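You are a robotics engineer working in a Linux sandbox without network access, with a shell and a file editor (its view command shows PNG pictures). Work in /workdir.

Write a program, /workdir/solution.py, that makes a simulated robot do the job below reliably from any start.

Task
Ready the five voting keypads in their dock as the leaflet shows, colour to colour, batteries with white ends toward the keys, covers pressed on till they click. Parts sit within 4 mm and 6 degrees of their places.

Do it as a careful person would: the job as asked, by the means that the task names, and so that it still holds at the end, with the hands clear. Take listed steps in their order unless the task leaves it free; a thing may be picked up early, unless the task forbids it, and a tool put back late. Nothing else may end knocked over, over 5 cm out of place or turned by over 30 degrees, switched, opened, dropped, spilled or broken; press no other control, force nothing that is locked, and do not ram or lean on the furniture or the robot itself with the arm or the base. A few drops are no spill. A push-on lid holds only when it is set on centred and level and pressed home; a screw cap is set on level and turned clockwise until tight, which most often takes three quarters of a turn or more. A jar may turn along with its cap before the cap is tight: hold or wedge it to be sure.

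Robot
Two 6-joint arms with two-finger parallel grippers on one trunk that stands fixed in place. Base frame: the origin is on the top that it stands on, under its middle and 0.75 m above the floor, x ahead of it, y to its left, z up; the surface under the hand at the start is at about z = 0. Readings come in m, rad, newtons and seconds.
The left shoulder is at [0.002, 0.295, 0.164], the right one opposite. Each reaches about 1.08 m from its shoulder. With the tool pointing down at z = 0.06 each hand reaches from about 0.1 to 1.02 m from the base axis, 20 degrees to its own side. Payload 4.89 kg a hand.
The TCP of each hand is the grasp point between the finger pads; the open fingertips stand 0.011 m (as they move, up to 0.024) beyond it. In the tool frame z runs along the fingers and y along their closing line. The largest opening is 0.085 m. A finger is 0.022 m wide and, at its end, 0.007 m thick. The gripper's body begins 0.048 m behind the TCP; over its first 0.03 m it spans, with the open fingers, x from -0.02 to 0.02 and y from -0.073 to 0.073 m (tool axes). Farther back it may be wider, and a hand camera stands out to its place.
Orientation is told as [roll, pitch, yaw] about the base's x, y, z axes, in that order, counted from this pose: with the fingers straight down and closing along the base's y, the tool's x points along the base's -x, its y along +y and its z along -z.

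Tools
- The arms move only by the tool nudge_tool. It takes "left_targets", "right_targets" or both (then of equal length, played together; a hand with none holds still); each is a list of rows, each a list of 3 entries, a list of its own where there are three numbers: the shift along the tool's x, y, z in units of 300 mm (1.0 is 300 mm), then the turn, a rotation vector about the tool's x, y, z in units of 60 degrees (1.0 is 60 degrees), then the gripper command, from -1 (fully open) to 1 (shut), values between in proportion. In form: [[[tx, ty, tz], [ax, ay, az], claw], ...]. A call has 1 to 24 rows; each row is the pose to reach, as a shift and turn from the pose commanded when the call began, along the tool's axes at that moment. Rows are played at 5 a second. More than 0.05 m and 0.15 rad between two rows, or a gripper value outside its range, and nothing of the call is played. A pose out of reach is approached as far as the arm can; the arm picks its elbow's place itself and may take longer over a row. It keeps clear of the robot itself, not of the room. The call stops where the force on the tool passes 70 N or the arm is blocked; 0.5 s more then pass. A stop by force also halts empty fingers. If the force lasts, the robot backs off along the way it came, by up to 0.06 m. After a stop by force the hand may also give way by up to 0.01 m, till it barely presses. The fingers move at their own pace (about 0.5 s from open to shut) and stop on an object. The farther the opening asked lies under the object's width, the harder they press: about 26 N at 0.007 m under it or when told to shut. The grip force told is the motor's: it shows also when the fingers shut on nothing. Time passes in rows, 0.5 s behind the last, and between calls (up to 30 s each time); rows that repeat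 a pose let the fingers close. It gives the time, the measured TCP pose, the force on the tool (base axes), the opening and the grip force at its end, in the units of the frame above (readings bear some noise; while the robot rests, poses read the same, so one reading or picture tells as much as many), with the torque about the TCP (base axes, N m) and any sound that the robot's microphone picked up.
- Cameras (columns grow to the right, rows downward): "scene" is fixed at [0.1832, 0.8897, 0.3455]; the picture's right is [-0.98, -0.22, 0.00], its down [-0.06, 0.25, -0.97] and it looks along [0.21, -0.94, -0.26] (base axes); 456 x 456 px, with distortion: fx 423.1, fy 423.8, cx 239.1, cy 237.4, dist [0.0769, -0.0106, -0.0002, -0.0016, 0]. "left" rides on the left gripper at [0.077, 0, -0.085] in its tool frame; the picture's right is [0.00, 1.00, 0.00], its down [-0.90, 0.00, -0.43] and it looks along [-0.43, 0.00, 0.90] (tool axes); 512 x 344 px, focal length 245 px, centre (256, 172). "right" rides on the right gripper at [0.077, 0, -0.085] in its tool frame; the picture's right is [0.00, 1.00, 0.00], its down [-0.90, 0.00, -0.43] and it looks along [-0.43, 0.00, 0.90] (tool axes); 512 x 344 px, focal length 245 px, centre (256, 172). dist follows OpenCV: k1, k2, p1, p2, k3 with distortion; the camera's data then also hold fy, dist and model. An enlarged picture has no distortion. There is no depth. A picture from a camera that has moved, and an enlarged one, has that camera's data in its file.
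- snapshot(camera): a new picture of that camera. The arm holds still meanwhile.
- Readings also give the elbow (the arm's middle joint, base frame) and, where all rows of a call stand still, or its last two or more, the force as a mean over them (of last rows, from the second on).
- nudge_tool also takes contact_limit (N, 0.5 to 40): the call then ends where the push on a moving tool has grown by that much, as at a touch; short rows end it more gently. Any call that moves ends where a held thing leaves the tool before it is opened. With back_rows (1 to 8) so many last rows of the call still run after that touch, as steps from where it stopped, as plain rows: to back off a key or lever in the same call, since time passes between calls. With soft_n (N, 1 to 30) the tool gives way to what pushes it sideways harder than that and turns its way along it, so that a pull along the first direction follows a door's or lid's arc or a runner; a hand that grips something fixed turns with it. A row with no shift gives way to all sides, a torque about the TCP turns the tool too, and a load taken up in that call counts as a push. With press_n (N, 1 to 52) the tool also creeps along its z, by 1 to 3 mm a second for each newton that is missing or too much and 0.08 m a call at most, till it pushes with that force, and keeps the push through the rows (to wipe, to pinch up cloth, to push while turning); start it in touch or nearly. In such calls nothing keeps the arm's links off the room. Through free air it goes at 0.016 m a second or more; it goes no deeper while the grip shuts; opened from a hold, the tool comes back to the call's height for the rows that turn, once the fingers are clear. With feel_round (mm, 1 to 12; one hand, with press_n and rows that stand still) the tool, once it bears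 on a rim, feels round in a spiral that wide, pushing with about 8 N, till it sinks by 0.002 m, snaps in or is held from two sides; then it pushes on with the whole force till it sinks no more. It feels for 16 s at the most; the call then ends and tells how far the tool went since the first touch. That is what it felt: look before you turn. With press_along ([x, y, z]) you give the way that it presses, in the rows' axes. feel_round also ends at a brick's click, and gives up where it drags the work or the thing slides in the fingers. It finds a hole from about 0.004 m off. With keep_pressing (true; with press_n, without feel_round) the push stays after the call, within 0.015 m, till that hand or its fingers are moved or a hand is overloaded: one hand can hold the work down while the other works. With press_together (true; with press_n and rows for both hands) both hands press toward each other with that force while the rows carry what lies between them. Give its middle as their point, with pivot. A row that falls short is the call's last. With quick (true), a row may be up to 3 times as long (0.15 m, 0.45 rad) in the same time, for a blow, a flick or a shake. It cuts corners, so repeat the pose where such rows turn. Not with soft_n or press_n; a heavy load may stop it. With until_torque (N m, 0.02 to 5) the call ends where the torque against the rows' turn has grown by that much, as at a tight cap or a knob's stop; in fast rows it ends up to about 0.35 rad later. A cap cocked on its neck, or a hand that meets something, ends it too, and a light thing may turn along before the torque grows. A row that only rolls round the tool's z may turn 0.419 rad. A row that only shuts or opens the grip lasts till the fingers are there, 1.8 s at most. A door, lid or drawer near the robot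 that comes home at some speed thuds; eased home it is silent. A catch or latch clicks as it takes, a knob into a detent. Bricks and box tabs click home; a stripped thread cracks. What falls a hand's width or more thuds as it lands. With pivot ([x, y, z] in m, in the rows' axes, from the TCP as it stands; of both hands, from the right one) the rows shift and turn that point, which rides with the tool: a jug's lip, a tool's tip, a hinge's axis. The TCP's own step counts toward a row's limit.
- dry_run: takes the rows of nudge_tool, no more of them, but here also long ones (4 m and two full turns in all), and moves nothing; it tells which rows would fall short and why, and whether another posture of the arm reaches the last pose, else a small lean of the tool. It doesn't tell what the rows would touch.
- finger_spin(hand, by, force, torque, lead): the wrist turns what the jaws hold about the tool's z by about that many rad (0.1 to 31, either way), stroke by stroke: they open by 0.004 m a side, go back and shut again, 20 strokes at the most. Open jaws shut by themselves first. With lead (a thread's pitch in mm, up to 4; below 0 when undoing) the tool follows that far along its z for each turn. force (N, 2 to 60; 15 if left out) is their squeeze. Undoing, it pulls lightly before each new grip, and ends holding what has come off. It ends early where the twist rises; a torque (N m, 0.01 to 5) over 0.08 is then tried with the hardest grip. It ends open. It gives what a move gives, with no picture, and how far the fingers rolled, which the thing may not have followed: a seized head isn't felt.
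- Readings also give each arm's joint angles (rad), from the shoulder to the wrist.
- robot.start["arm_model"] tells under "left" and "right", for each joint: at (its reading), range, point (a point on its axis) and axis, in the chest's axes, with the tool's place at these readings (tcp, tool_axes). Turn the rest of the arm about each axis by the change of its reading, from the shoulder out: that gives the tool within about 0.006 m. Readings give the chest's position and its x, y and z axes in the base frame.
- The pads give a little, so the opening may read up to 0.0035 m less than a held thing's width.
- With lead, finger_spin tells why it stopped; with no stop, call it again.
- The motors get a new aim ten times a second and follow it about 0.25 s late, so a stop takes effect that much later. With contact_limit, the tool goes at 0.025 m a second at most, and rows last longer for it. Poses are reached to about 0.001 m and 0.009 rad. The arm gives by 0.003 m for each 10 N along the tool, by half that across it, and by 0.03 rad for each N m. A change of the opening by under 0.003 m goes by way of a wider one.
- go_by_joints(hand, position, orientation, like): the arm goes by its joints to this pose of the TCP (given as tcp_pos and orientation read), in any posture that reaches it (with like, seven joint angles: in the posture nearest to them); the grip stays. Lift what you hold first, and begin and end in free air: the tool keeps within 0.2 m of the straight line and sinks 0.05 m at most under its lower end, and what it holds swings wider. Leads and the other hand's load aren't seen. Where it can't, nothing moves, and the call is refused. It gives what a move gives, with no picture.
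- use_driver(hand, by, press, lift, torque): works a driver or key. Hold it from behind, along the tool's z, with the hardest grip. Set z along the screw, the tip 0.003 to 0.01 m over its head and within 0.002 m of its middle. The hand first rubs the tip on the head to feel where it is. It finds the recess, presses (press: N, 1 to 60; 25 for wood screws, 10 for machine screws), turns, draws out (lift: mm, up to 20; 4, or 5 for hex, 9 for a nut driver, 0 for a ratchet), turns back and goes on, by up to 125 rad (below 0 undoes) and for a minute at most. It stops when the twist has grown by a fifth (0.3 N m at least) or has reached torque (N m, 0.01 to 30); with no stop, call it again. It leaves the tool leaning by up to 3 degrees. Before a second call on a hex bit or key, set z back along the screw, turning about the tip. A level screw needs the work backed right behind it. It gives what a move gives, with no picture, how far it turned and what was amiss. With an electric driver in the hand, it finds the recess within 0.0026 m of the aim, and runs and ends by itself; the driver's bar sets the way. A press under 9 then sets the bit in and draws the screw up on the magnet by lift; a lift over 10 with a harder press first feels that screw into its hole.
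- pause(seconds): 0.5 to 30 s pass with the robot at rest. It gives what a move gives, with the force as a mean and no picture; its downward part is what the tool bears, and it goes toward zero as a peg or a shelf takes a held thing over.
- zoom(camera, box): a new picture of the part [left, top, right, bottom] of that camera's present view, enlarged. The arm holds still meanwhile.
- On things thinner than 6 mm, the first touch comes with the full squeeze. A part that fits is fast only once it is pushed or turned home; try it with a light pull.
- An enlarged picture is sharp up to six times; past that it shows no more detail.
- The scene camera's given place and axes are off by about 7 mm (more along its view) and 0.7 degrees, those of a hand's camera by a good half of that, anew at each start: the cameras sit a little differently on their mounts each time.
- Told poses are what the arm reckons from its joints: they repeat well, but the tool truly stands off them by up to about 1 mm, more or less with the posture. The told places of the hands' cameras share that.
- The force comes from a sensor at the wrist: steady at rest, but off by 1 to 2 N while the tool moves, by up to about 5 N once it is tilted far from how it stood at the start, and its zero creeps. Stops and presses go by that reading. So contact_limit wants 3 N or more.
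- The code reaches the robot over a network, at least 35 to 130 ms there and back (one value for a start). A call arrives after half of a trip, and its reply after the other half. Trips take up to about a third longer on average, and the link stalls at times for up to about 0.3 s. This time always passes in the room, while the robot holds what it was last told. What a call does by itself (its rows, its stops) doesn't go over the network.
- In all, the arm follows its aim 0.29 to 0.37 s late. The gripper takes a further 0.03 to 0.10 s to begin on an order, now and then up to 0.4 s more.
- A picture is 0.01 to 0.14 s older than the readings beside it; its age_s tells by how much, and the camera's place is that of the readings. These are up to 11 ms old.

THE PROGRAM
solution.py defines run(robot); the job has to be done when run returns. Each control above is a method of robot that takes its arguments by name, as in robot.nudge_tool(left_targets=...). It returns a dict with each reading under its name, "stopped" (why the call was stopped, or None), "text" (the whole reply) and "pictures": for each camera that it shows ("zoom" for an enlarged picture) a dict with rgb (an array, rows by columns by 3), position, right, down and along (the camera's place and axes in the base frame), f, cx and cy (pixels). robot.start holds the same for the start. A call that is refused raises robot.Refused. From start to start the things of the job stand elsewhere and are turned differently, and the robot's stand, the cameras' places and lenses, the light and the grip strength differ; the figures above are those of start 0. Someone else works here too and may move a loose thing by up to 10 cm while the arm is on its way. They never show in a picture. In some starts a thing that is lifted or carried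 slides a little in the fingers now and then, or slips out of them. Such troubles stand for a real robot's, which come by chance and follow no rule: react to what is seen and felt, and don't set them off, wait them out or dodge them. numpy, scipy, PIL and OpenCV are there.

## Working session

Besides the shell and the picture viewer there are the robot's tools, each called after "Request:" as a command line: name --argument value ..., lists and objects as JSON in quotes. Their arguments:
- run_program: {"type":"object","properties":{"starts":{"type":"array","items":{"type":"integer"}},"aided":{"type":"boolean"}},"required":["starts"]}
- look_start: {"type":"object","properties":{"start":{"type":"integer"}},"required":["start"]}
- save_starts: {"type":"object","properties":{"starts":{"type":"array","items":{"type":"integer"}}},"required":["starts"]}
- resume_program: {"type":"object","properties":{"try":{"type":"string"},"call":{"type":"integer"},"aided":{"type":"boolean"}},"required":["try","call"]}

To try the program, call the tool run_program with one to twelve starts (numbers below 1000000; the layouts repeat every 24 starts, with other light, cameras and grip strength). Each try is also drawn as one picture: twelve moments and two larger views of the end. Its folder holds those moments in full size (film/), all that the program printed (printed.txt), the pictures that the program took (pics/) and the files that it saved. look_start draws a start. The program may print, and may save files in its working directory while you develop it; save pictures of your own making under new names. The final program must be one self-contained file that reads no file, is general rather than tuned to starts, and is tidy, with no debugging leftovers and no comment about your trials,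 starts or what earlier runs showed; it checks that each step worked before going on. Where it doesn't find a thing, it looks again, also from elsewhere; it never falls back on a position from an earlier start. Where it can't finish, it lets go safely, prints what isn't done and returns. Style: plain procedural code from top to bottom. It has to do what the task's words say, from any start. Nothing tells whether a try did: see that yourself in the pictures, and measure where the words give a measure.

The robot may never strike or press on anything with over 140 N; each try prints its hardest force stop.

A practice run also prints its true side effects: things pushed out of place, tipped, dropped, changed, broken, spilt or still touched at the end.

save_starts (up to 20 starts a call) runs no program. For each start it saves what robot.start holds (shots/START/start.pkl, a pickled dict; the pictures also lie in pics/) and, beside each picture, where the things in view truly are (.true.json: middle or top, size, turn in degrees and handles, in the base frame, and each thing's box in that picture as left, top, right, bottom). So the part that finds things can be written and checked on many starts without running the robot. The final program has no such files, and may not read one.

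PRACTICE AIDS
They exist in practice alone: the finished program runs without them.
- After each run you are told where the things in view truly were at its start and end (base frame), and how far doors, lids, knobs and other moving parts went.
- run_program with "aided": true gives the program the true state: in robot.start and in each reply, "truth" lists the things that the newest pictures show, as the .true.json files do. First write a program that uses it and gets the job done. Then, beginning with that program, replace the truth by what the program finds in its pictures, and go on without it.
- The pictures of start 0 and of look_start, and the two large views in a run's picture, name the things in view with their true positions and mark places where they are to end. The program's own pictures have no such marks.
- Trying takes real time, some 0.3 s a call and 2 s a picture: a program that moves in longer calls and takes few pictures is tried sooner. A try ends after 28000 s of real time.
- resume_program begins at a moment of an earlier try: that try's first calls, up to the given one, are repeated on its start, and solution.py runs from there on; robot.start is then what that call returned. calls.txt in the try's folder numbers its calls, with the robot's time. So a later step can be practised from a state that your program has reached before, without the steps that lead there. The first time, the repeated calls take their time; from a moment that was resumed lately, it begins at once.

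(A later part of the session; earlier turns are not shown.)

```bash
cd /workdir; cat dev/logger.py dev/trace.py dev/rep.py dev/off.py dev/e8.py; ls runs | tail -20
```

```text
# ======== dev only
import pickle, time, traceback, sys
np.set_printoptions(precision=2, suppress=True, linewidth=200)
LOG=[]; NOTES=[]
def note(*a):
    s=' '.join(str(x) for x in a); NOTES.append('[%d] '%len(LOG)+s)
def mm(T): 
    return '(%.1f %.1f %.1f|%.1f %.1f %.1f)'%(*T[:3,3]*1000,*np.degrees(Rotation.from_matrix(T[:3,:3]).as_euler('xyz')))
class Proxy:
    def __init__(s,r): s._r=r; s.start=r.start; s.Refused=r.Refused
    def __getattr__(s,n):
        f=getattr(s._r,n)
        def g(**k):
            r=f(**k); LOG.append((n,k,r))
            if r.get('heard') or (r.get('stopped') and 'as much as was asked' not in r['stopped']):
                note('   stop/sound:',r['stopped'],r.get('heard'))
            return r
        return g
def logged(main):
    def run(robot):
        t=time.time()
        try: main(Proxy(robot))
        except Exception: note(traceback.format_exc()); print(traceback.format_exc()[-600:])
        finally:
            pickle.dump((robot.start,LOG),open('log.pkl','wb')); open('notes.txt','w').write('\n'.join(NOTES)+'\n')
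            print('real %.0f s, calls %d'%(time.time()-t,len(LOG)))
    return run
_print=print
def print(*a): note('PRINT',*a); _print(*a)
def wrap_(name,before=None,after=None):
    f=globals()[name]
    def g(*a,**k):
        c=before(*a,**k) if before else None
        r=f(*a,**k)
        if after: after(r,c,*a,**k)
        return r
    globals()[name]=g
LAST={}
wrap_('fit_pose',after=lambda r,c,*a,**k:LAST.update(q=r[1]))
wrap_('pick',lambda p:(note('PICK',name_of(p.thing),'->',p.seat.colour,p.seat.side,p.arm.name,'cost %.1f room %.1f'%(p.cost,p.room*1000),'direct' if p.direct else 'FETCH',mm(p.thing.pose),'grip',mm(p.grip.tool)),p.thing.pose)[1],
      lambda r,c,p:note('  picked',r,offset(c,p.thing.pose)*1000,'q %.2f'%LAST['q'],'w %.1f'%(p.arm.load.width*1000) if r else ''))
wrap_('see_load',lambda arm:arm.load.in_hand,lambda r,c,arm:note('  inhand',offset(c,arm.load.in_hand)*1000,'q %.2f'%LAST['q']))
wrap_('see_dock',lambda *a:world.dock,lambda r,c,*a:note('  dock',offset(c,world.dock)*1000,'q %.2f'%LAST['q']))
wrap_('see_keypad',lambda a,col:docked(col).pose,lambda r,c,a,col:note('  keypad',offset(c,docked(col).pose)*1000,'q %.2f'%LAST['q']))
wrap_('feel_way',after=lambda r,c,arm,goal,lim:note('   felt',offset(goal,tool_pose(arm))*1000,reading(arm,'contact_force'),'tipz %.1f'%(1000*(tool_pose(arm)[2,3]-tip_length(reading(arm,'grip_width')))),'touch' if world.reply['stopped'] else '',world.reply.get('heard','')))
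wrap_('press',lambda arm,*a,**k:tool_pose(arm),lambda r,c,arm,f,**k:note('   press',f,k,offset(c,tool_pose(arm))*1000,reading(arm,'contact_force'),'tipz %.1f'%(1000*(tool_pose(arm)[2,3]-tip_length(reading(arm,'grip_width')))),world.reply.get('heard',''),world.reply['text'].split('\n')[-1] if k else ''))
wrap_('lower_in',after=lambda r,c,*a:note('  lowered',r))
wrap_('set_aside',lambda *a:note('ASIDE'),lambda r,c,*a:note('  aside at',world.spot))
wrap_('feasible',after=lambda r,c,*a:r or note('  DRY',LOG[-1][2]['text'][:260]))
wrap_('take_stock',after=lambda r,c,v:note('STOCK',[sum(t.kind==k for t in world.things) for k in ('keypad','battery','cover')],'dock',mm(world.dock)))
wrap_('calibrate',lambda arm:arm.eye,lambda r,c,arm:note('CAL',arm.name,offset(c,arm.eye)*1000,mm(world.dock)))
wrap_('find_leaflet',after=lambda r,c,arm:note('LEAFLET',np.round(r[0],3).tolist() if r else None,len(r)))
run=logged(run)
# replay a run offline with the solution of that run, recording the best fit_pose call per picture (light records)
import sys,pickle,time
def replay(d,upto=None,hook=None):
    G={}
    exec(open(d+'/solution.py').read().split('# ======== dev only')[0],G)
    R=Replay(d,upto); del R.log[R.upto:]
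    best={}
    f=G['fit_pose']
    def g(views,kind,colour,guess,slack,reach=0.003):
        r=f(views,kind,colour,guess,slack,reach); v=views[0]; caller=sys._getframe(1).f_code.co_name
        key=(v.index,kind,colour,tuple(np.round(r[0][:2,3]/0.03)) if caller=='fit_lying' else 0)
        if key not in best or r[1]>best[key]['q'] or caller=='fit_lying':
            best[key]=dict(run=d,i=v.index,pic=v.pic,vpose=v.pose,hidden=np.packbits(v.hidden),tool=v.tool,arm=v.arm.name,kind=kind,colour=colour,guess=guess,pose=r[0],q=r[1],caller=caller)
        return r
    G['fit_pose']=g
    mv=G['make_view']
    def mv2(picture,pose):
        v=mv(picture,pose); v.index=R.i-1; v.pic=picture; return v
    G['make_view']=mv2
    G['print']=lambda *a:None
    if hook: hook(G,R)
    try: G['run'](R)
    except End as e: print('end',e,R.i)
    for f in best.values():
        if f['caller']=='see_load':
            for j in range(f['i'],0,-1):
                n,k,r=R.log[j]
                if n=='nudge_tool' and 'contact_limit' in k:
                    r=R.log[j+1][2]; f['gp']=frame(r[f['arm']+'_tcp_pos'],Rotation.from_euler('xyz',r[f['arm']+'_orientation']).as_rotvec())@DOWN; break
    return G,list(best.values())
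def view_of(f):
    v=make_view(f['pic'],f['vpose']); v.hidden=np.unpackbits(f['hidden'])[:v.hue.size].reshape(v.hue.shape).copy(); v.tool=f['tool']; return v
import sys,pickle,json,time,glob
exec(''.join(open(f).read() for f in sorted(glob.glob('/workdir/src/[a-y]_*.py'))))
np.set_printoptions(precision=3,suppress=True,linewidth=200)
def told(p):
    T=np.eye(4); T[:3,:3]=Rotation.from_matrix(np.array([p['right'],p['down'],p['along']]).T).as_matrix(); T[:3,3]=p['position']; return T
def truth(s):
    th={}
    for c in ['scene','left','right']:
        for t in json.load(open(f'/workdir/shots/{s%24}/pics/000_{c}.true.json'))['things']: th[(t['name'],tuple(t['centre']))]=t
    return list(th.values())
def canvas(view,gain=1.5,sc=1):
    return cv2.resize(np.clip(view.rgb*gain,0,255).astype(np.uint8),None,fx=sc,fy=sc,interpolation=cv2.INTER_CUBIC)
def paint(im,view,kind,colour,pose,text='',col=(255,0,255)):
    sc=im.shape[1]/view.hue.shape[1]
    for sh,rows in edges_of(kind,colour,view,pose):
        px=project(view,carry(pose,rows[:,:3]))
        for q in (px[in_sight(view,px)]+.5)*sc-.5: cv2.circle(im,tuple(np.round(q*16).astype(int).tolist()),12,col,-1,cv2.LINE_AA,4)
    if text: cv2.putText(im,text,tuple((project(view,carry(pose,(.025,0,.01)))*sc).astype(int).tolist()),0,.4,(255,255,0),1)
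class End(Exception): pass
class Replay:
    class Refused(Exception): pass
    def __init__(s,d,upto=None):
        s.start,s.log=pickle.load(open(d+'/log.pkl','rb')); s.i=0; s.upto=upto or len(s.log)
    def __getattr__(s,n):
        def g(**k):
            if s.i>=s.upto: raise End()
            m,kk,r=s.log[s.i]; s.i+=1
            if m!=n: raise End('diverged at %d: %s vs %s'%(s.i-1,m,n))
            return r
        return g
def mm(T): 
    return '(%.1f %.1f %.1f|%.1f %.1f %.1f)'%(*T[:3,3]*1000,*np.degrees(Rotation.from_matrix(T[:3,:3]).as_euler('xyz')))
def pics(d):
    st,L=pickle.load(open(d+'/log.pkl','rb'))
    return [(i,list(r['pictures'].values())[0]) for i,(n,k,r) in enumerate(L) if n in('zoom','snapshot')]
def sheet(ims,cols,out='/workdir/tmp/a.png',sc=1):
    ims=list(ims)
    while len(ims)%cols: ims.append(ims[0]*0)
    im=np.vstack([np.hstack(ims[i:i+cols]) for i in range(0,len(ims),cols)])[...,::-1]
    cv2.imwrite(out,im if sc==1 else cv2.resize(im,None,fx=sc,fy=sc,interpolation=cv2.INTER_AREA if sc<1 else cv2.INTER_CUBIC))
def label(im,t):
    im=np.ascontiguousarray(im); cv2.putText(im,str(t),(4,16),0,.55,(0,255,255),2); return im
def wiggle(arm,force,radius):
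    share=np.linspace(0,1,21)[1:]
    r=radius*np.minimum(share*1.6,1); a=share*2*np.pi*2.5
    c=arm.aim
    play(arm,[frame((x,y,0))@c for x,y in zip(r*np.cos(a),r*np.sin(a))]+[c,c],press_n=force)
def run(robot):
    world.robot, world.reply = robot, robot.start
    world.arms = [make_arm("left", 1), make_arm("right", -1)]
    world.fixtures, world.boards, world.things, world.balked, world.dock = robot_prisms(), [], [], [], None
    world.grips = {kind: grips(kind) for kind in HOLDS}
    world.seats = [SimpleNamespace(kind='keypad', colour=colour, side=0, thing=None) for colour in COLOURS]
    learn_table()
    n=0
    while n<5:
        plan=next_plan([s for s in world.seats if s.thing is None])
        if plan is None or not plan.direct: break
        try:
            if not pick(plan): continue
        except Setback as e:
            print(e); recover(); continue
        arm,seat=plan.arm,plan.seat; thing=arm.load.thing
        goal=release_pose(seat,arm.load.in_hand)
        approach(arm,lookout_for(arm,seat,goal),goal)
        def measure():
            see_load(arm); see_dock(arm,seat.colour); return release_pose(seat,arm.load.in_hand)
        goal=measure(); look0=arm.aim.copy()
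        straight(arm,raised(goal,.03),0)
        def err(): return offset(bay_pose(seat.colour),tool_pose(arm)@arm.load.in_hand)*1000
        def at(d): return frame(world.dock[:3,:3]@np.r_[d,0]*MM)@goal
        if n<2:
            for way in np.array([(1,0),(-1,0),(0,1),(0,-1)]):
                for k in (.6,1.,1.4,1.9):
                    g=at(way*k); home_in(arm,raised(g,12.5*MM),.3*MM); e0=err()
                    play(arm,line(arm.aim,raised(g,6.5*MM),2*MM)+[raised(g,6.5*MM)],contact_limit=3)
                    hit=bool(world.reply['stopped']); note('PROBE',way,k,e0,'->',err(),'HIT' if hit else 'free',reading(arm,'contact_force'))
                    straight(arm,raised(g,12.5*MM),0)
                    if hit: break
            straight(arm,look0,3); goal=measure(); straight(arm,raised(goal,.03),0); d=(0,0)
        else: d=[(1.8,0),(0,-1.7),(-1.6,1.6)][n-2]
        g=at(d); home_in(arm,raised(g,12.5*MM),.3*MM)
        feel_way(arm,raised(g,-2*MM),4); note('TOUCH',d,err())
        for k in range(2):
            if err()[2]>3:
                wiggle(arm,4,(1.5+k)*MM); note('WIGGLED',err(),reading(arm,'contact_force'),world.reply['stopped'])
        was=arm.load.in_hand; see_load(arm); note('NOW',err()); arm.load.in_hand=was
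        let_go(arm,seat_pose(seat)); thing.seated,seat.thing=True,thing
        straight(arm,look0,3)
        v=look(arm,carry(bay_pose(seat.colour),box_corners(-.095,.02,.06,.01,.01)))
        kp,q=fit_pose([v],'keypad',seat.colour,thing.pose,(2*MM,2*MM,.7*MM,.003,.003,.02),3*MM)
        dk,qd=fit_pose([v],'dock',None,world.dock,(2*MM,2*MM,.5*MM,.001,.001,.01),3*MM)
        note('AFTER dock',offset(world.dock,dk)*1000,'keypad in bay',offset(dk@frame((BAY_X,BAY_Y[seat.colour],BAY_FLOOR)),kp)*1000,q,qd); move_dock(dk)
        n+=1
run=logged(run)
010_start28
010_start29
010_start30
010_start31
010_start32
010_start33
010_start34
010_start35
011_start36
011_start38
011_start45
012_start28
012_start31
013_start31
014_start51
014_start52
014_start53
015_start51
015_start53
015_start56
```

View /workdir/tmp/layouts.png

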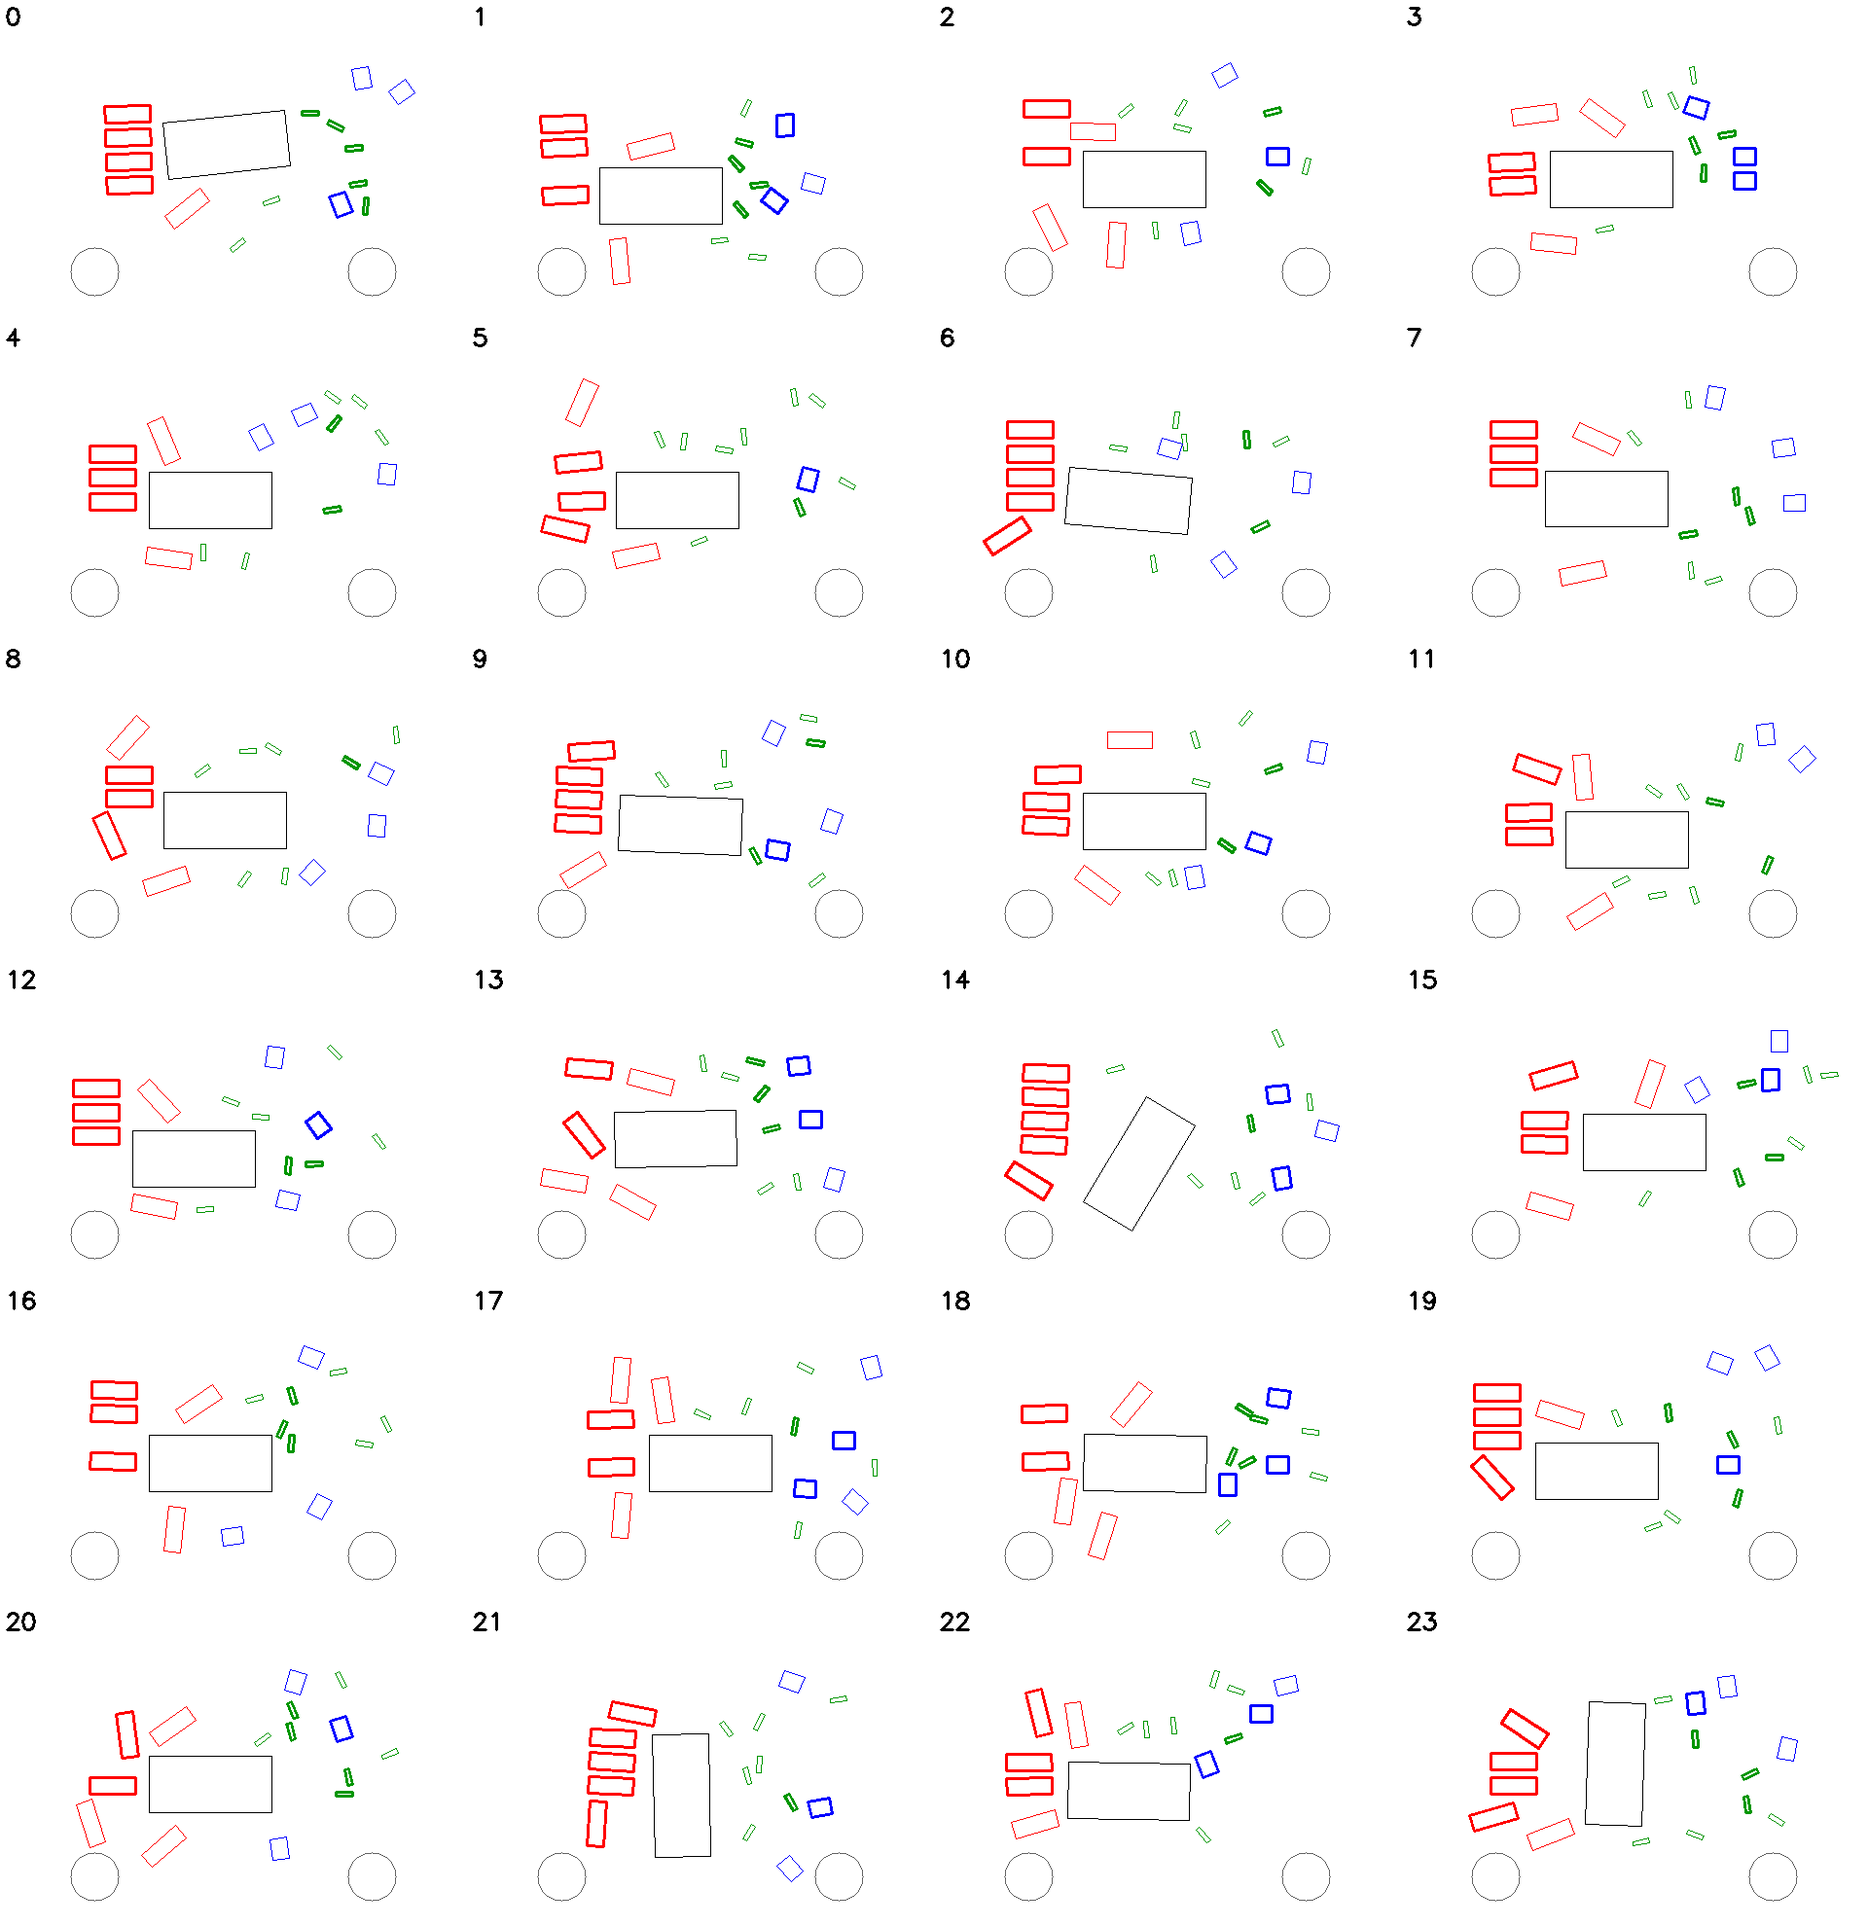

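```bash
cd /workdir && ls runs/014_start53 runs/014_start53/film; sed -n 1,140p runs/014_start53/notes.txt | cut -c1-170; cat show.py
```

```text
runs/014_start53:
calls.txt
film
film.png
fits.pkl
log.pkl
notes.txt
pics
printed.txt
solution.py

runs/014_start53/film:
00_0s.png
01_40s.png
02_92s.png
03_139s.png
04_211s.png
05_330s.png
06_457s.png
07_698s.png
08_818s.png
09_955s.png
10_1175s.png
11_1343s.png
[8] LEAFLET [0.751, 0.066, 0.14, 0.106, 0.213, 0.0, 0.025] 12
[26] CAL right [ 0.04  6.16  1.39 -6.6   5.85 -9.92] (340.2 69.9 -0.9|-0.0 0.2 0.0)
[43] CAL left [ 3.87 -4.74  6.41  2.02  5.79  0.52] (340.1 69.8 -1.1|-0.0 0.1 -0.1)
[49] STOCK [5, 10, 5] dock (340.1 69.8 -1.1|-0.0 0.1 -0.1)
[49] PICK red keypad -> red 0 left cost 0.0 room 7.0 direct (454.5 368.2 8.2|0.3 -0.4 -83.7) grip (12.0 0.0 32.0|180.0 0.0 180.0)
[53]    felt [-0.47  0.73 -0.37  2.31  1.47 -1.14] [0.2 0.2 0.9] tipz 22.3  
[55]   picked True [-0.74 -0.42 -0.53  1.34  5.61  1.47] q 0.73 w 49.9
[57]   inhand [  0.09   0.04  -0.7    4.52 -14.97   1.11] q 0.69
[58]   dock [ 0.06 -0.08 -0.22  0.94 -0.73 -0.78] q 0.97
[64]    felt [ 0.4   0.33 -2.61 -4.26 -6.07  3.02] [ 0.3 -0.1  0.8] tipz 19.8 touch 
[64]   lowered True
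[66] PICK green keypad -> green 0 left cost 0.0 room 7.0 direct (633.9 356.8 5.9|-0.2 3.2 -24.5) grip (12.0 0.0 32.0|180.0 0.0 180.0)
[70]    felt [-0.49 -0.56 -1.93 -5.82 -4.17  0.44] [ 0.3 -0.2  0.9] tipz 19.0  
[72]   picked True [-0.17  1.19 -2.19  4.35  8.02 -0.81] q 0.79 w 49.9
[74]   inhand [ 0.2   0.06  0.2   4.14 -0.22  4.77] q 0.68
[75]   dock [ 0.08  0.22  0.43  0.17 -0.01  0.82] q 0.91
[78]    felt [ 0.16  0.07 -2.38 -5.67  0.69  2.19] [-0.7  0.   1.6] tipz 21.2 touch 
[78]   lowered True
[80] PICK blue keypad -> blue 0 left cost 0.0 room 7.0 direct (337.4 356.6 8.0|-0.0 -0.7 -87.7) grip (12.0 0.0 32.0|180.0 0.0 180.0)
[84]    felt [ 0.14  0.54 -1.57  2.37  2.16  0.76] [-0.1 -0.2  1. ] tipz 23.4  
[86]   picked True [-1.35  0.02 -0.39  2.72 11.32 -0.51] q 0.79 w 49.9
[88]   inhand [ -0.05   0.21  -0.32  12.2  -12.87   0.51] q 0.70
[89]   dock [ 0.28 -0.11 -0.3  -2.    1.24 -0.74] q 0.81
[92]    felt [  0.01  -0.11 -11.1   -6.77   0.83   3.6 ] [ 0.1 -0.3 -0.8] tipz 29.9 touch 
[93]    press 10 {'feel_round': 3} [  7.93  -2.59   9.65   2.15  -5.09 -10.96] [-2.3 -1.2  5.3] tipz 20.4  chest axes: [[1.0, 0.0, 0.0001], [0.0, 1.0, 0.0], [-0.0001, 0.0
[93]   lowered True
[95] PICK orange keypad -> orange 0 left cost 0.0 room 7.0 direct (172.7 192.4 0.1|-0.0 -0.7 -78.0) grip (12.0 0.0 32.0|180.0 0.0 180.0)
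[100]    felt [ 0.12  0.46 -0.62  2.55  0.19 -2.43] [-0.5 -0.5  1. ] tipz 14.5  
[102]   picked True [-1.12  0.28 -0.45  2.05 12.44 -1.8 ] q 0.77 w 49.9
[104]   inhand [-0.44  0.1  -0.31  8.36 -9.31 -2.69] q 0.71
[105] PRINT Setback: the dock is not where it was.
[105] ASIDE
[109]    felt [-0.26 -0.37 -2.95  0.64 -2.31  1.18] [ 0.2 -0.3  1.1] tipz 12.1 touch 
[111]   aside at [ 0.17 -0.07  0.  ]
[113] STOCK [5, 10, 5] dock (340.5 69.8 -1.2|-0.1 0.1 -0.2)
[113] PICK orange keypad -> orange 0 left cost 0.0 room 7.0 direct (175.0 -70.0 0.0|0.0 0.0 -0.3) grip (12.0 0.0 32.0|180.0 0.0 180.0)
[118]    felt [-0.14 -0.24 -0.21 -1.41 -0.29  0.39] [ 0.1 -0.3  1.1] tipz 13.9  
[120]   picked True [ 0.37  0.17 -0.62  1.58 -6.71 -1.11] q 0.73 w 49.9
[122]   inhand [-0.07  0.   -0.32  2.06 -3.67  0.43] q 0.68
[123] PRINT Setback: the dock is not where it was.
[123] ASIDE
[127]    felt [-0.15 -0.14 -2.59 -2.05 -5.67 -2.78] [-0.2  0.   0.6] tipz 11.5 touch 
[129]   aside at [ 0.17 -0.07  0.  ]
[131] STOCK [5, 10, 5] dock (340.5 69.8 -1.2|-0.1 0.1 -0.2)
[131] PICK orange keypad -> orange 0 left cost 0.0 room 7.0 direct (175.0 -70.0 0.0|0.0 0.0 -0.1) grip (12.0 0.0 32.0|180.0 0.0 180.0)
[136]    felt [ 0.22  0.04 -0.3  -3.17 -6.72 -2.26] [-0.8  0.7  1. ] tipz 14.1  
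[138]   picked True [ 0.16 -0.41 -0.51 -0.14 -7.28  0.1 ] q 0.70 w 49.9
[140]   inhand [-0.21  0.09 -0.36  6.85  2.3  -1.35] q 0.69
[141] PRINT Setback: the dock is not where it was.
[141] ASIDE
[145]    felt [ 0.61 -0.13 -2.69 -1.86 -4.71 -0.74] [ 0.4 -0.2  0.9] tipz 11.8 touch 
[147]   aside at [ 0.17 -0.07  0.  ]
[149] STOCK [5, 10, 5] dock (340.5 69.8 -1.2|-0.1 0.1 -0.2)
[149] PICK orange keypad -> orange 0 left cost 0.0 room 7.0 direct (175.0 -70.0 0.0|0.0 0.0 -0.2) grip (12.0 0.0 32.0|180.0 0.0 180.0)
[154]    felt [-0.18 -0.16 -0.47 -2.32 -6.94 -6.14] [ 0.4 -0.2  0.6] tipz 14.3  
[156]   picked True [-0.75 -0.18 -0.48 -0.27 -7.05 -2.01] q 0.69 w 49.9
[158]   inhand [-0.32  0.16 -5.54  7.61 12.35 -0.44] q 0.33
[159] PRINT Setback: the dock is not where it was.
[159] ASIDE
[163]    felt [-0.31 -0.12 -2.3  -2.66 -8.67 -2.65] [-0.8 -0.1  1.6] tipz 17.0 touch 
[165]   aside at [ 0.17 -0.07  0.  ]
[167] STOCK [5, 10, 5] dock (340.5 69.8 -1.2|-0.1 0.1 -0.2)
[167] PICK orange keypad -> orange 0 left cost 0.0 room 7.0 direct (175.0 -70.0 0.0|0.0 0.0 -0.2) grip (12.0 0.0 32.0|180.0 0.0 180.0)
[172]    felt [-0.52  1.    0.24 -5.41 -0.74  4.88] [-0.6  0.4  0.5] tipz 13.6  
[174]   picked True [ 0.84 -0.16 -0.5  -0.45 -8.28 -0.92] q 0.72 w 49.9
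[176]   inhand [ 0.1   0.08 -0.26  6.28 -0.23  0.82] q 0.67
[177] PRINT Setback: the dock is not where it was.
[177] ASIDE
[181]    felt [-0.56  0.8  -2.65 -4.26 -5.2   8.24] [-0.7  0.4  1.1] tipz 11.1 touch 
[183]   aside at [ 0.17 -0.07  0.  ]
[185] STOCK [5, 10, 5] dock (340.5 69.8 -1.2|-0.1 0.1 -0.2)
[185] PICK orange keypad -> orange 0 left cost 0.0 room 7.0 direct (175.0 -70.0 0.0|0.0 0.0 -0.1) grip (12.0 0.0 32.0|180.0 0.0 180.0)
[191]    felt [ 0.33  1.23 -0.08 -5.42  0.89  5.24] [-0.2  0.4  0.3] tipz 13.8  
[193]   picked True [  0.73   1.01  -0.62  -3.52  -9.87 -10.82] q 0.71 w 49.9
[195]   inhand [ 0.04  0.14 -0.1   8.99 -1.53 -0.33] q 0.71
[196] PRINT Setback: the dock is not where it was.
[196] ASIDE
[200]    felt [-0.01  0.45 -2.91 -2.    0.52  6.21] [-0.1  0.2  0.9] tipz 11.5 touch 
[202]   aside at [ 0.17 -0.07  0.  ]
[204] STOCK [5, 10, 5] dock (340.5 69.8 -1.2|-0.1 0.1 -0.2)
[204] PICK orange keypad -> orange 0 left cost 0.0 room 7.0 direct (175.0 -70.0 0.0|0.0 0.0 -0.2) grip (12.0 0.0 32.0|180.0 0.0 180.0)
[209]    felt [-0.37  0.07 -0.49 -4.29 -2.14 10.73] [-0.6  0.   0.6] tipz 14.2  
[211]   picked True [-0.05  0.7  -0.6   0.59 -6.9  -9.15] q 0.71 w 49.9
[213]   inhand [ 0.06 -0.   -0.1   5.78  0.06  5.59] q 0.71
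[214] PRINT Setback: the dock is not where it was.
[214] ASIDE
[218]    felt [-0.09 -0.08 -2.58 -7.78  0.1   9.22] [0.4 0.8 1.7] tipz 11.6 touch 
[220]   aside at [ 0.17 -0.07  0.  ]
[222] STOCK [5, 10, 5] dock (340.5 69.8 -1.2|-0.1 0.1 -0.2)
[222] PICK orange keypad -> orange 0 left cost 0.0 room 7.0 direct (175.0 -70.0 0.0|0.0 0.0 0.2) grip (12.0 0.0 32.0|180.0 0.0 180.0)
[227]    felt [-0.15 -0.84  0.45  2.61 -3.47  0.56] [-0.1  0.3  0.2] tipz 13.4  
[229]   picked True [  0.03   0.4   -0.48  -2.46  -8.51 -14.28] q 0.71 w 49.9
[231]   inhand [-0.2   0.1  -4.02  6.32  6.21 -0.85] q 0.38
[232] PRINT Setback: the dock is not where it was.
[232] ASIDE
[236]    felt [-0.69 -0.91 -2.71  2.7  -0.76  4.26] [0.3 0.4 0.4] tipz 14.8 touch 
[238]   aside at [ 0.17 -0.07  0.  ]
[240] STOCK [5, 10, 5] dock (340.5 69.8 -1.2|-0.1 0.1 -0.2)
[240] PICK orange keypad -> orange 0 left cost 0.0 room 7.0 direct (175.0 -70.0 0.0|0.0 0.0 -0.2) grip (12.0 0.0 32.0|180.0 0.0 180.0)
[245]    felt [ 0.3   0.37 -0.52  2.55  1.09  1.01] [-0.5  0.7  0.4] tipz 14.2  
[247]   picked True [  1.02  -0.69  -0.7   -1.51 -13.09  -7.38] q 0.71 w 49.9
[249]   inhand [-0.41  0.19 -0.17 14.14  4.03 -0.28] q 0.71
[250] PRINT Setback: the dock is not where it was.
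[250] ASIDE
[254]    felt [-0.42 -0.29 -3.02  4.87  2.08  3.24] [ 0.1  0.9 -0.7] tipz 12.1 touch 
[256]   aside at [ 0.17 -0.07  0.  ]
[258] STOCK [5, 10, 5] dock (340.5 69.8 -1.2|-0.1 0.1 -0.2)
[258] PICK orange keypad -> orange 0 left cost 0.0 room 7.0 direct (175.0 -70.0 0.0|0.0 0.0 -0.2) grip (12.0 0.0 32.0|180.0 0.0 180.0)
[263]    felt [-0.49 -0.2  -0.6   3.44  2.3  -0.28] [0.4 0.6 0.2] tipz 14.4  
[265]   picked True [ 0.15 -0.03 -0.52 -0.57 -7.3  -4.24] q 0.72 w 49.9
[267]   inhand [ 0.23  0.09 -0.41  9.2  -4.68 -0.32] q 0.75
[268] PRINT Setback: the dock is not where it was.
[268] ASIDE
[272]    felt [-0.68 -0.01 -3.03  2.77  2.37  4.16] [-0.3  0.1  1.3] tipz 12.1 touch 
[274]   aside at [ 0.17 -0.07  0.  ]
[276] STOCK [5, 10, 5] dock (340.5 69.8 -1.2|-0.1 0.1 -0.2)
[276] PICK orange keypad -> orange 0 left cost 0.0 room 7.0 direct (175.0 -70.0 0.0|0.0 0.0 -0.2) grip (12.0 0.0 32.0|180.0 0.0 180.0)
[281]    felt [ 0.29 -0.41 -0.08  2.17  1.83  2.44] [0.4 0.4 0.3] tipz 13.7  
[283]   picked True [ 0.77  0.09 -0.72 -4.89 -8.8  -8.46] q 0.74 w 49.9
[285]   inhand [ 0.12  0.2  -0.09 17.36 -1.17  2.8 ] q 0.75
[286] PRINT Setback: the dock is not where it was.
[286] ASIDE
[290]    felt [-0.26  0.52 -3.31  1.61  7.93  4.06] [ 0.4 -0.2  0.8] tipz 11.7 touch 
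[292]   aside at [ 0.17 -0.07  0.  ]
[294] STOCK [5, 10, 5] dock (340.5 69.8 -1.2|-0.1 0.1 -0.2)
[294] PICK orange keypad -> orange 0 left cost 0.0 room 7.0 direct (175.0 -70.0 0.0|0.0 0.0 0.0) grip (12.0 0.0 32.0|180.0 0.0 180.0)
[299]    felt [-0.01  0.42  0.21  0.34  0.81  1.61] [0.1 0.2 0.5] tipz 13.5  
[301]   picked True [ 0.04  0.71 -0.61 -1.7  -7.8  -7.41] q 0.72 w 49.9
[303]   inhand [ 0.27  0.07 -0.24  6.85 -2.46 -0.96] q 0.69
[304] PRINT Setback: the dock is not where it was.
[304] ASIDE
[308]    felt [-0.37  0.07 -2.78 -1.84  0.53 -0.8 ] [0.1 0.6 0.4] tipz 11.1 touch 
[310]   aside at [ 0.17 -0.07  0.  ]
[312] STOCK [5, 9, 5] dock (340.5 69.8 -1.2|-0.1 0.1 -0.2)
[312] PICK orange keypad -> orange 0 left cost 0.0 room 7.0 direct (175.0 -70.0 0.0|0.0 0.0 -0.2) grip (12.0 0.0 32.0|180.0 0.0 180.0)
[317]    felt [ 0.11  0.53 -0.41 -1.26  2.65 -2.8 ] [-0.1 -0.3  0.5] tipz 14.1  
[319]   picked True [  0.35   0.39  -0.67  -1.24 -10.65  -1.06] q 0.72 w 49.9
[321]   inhand [-0.08  0.05 -0.35  6.08 -4.14 -1.79] q 0.67
[322] PRINT Setback: the dock is not where it was.
[322] ASIDE
# show.py RUN_DIR cols scale call-indices|a:b
exec(open('/workdir/dev/off.py').read())
P=pics(sys.argv[1]); want=[]
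for a in sys.argv[4:]:
    want+=list(range(*map(int,a.split(':')))) if ':' in a else [int(a)]
sheet([label(np.clip(p['rgb']*(125/p['rgb'].mean()),0,255).astype(np.uint8),i) for i,p in P if i in want or not want],int(sys.argv[2]),sc=float(sys.argv[3]))
```

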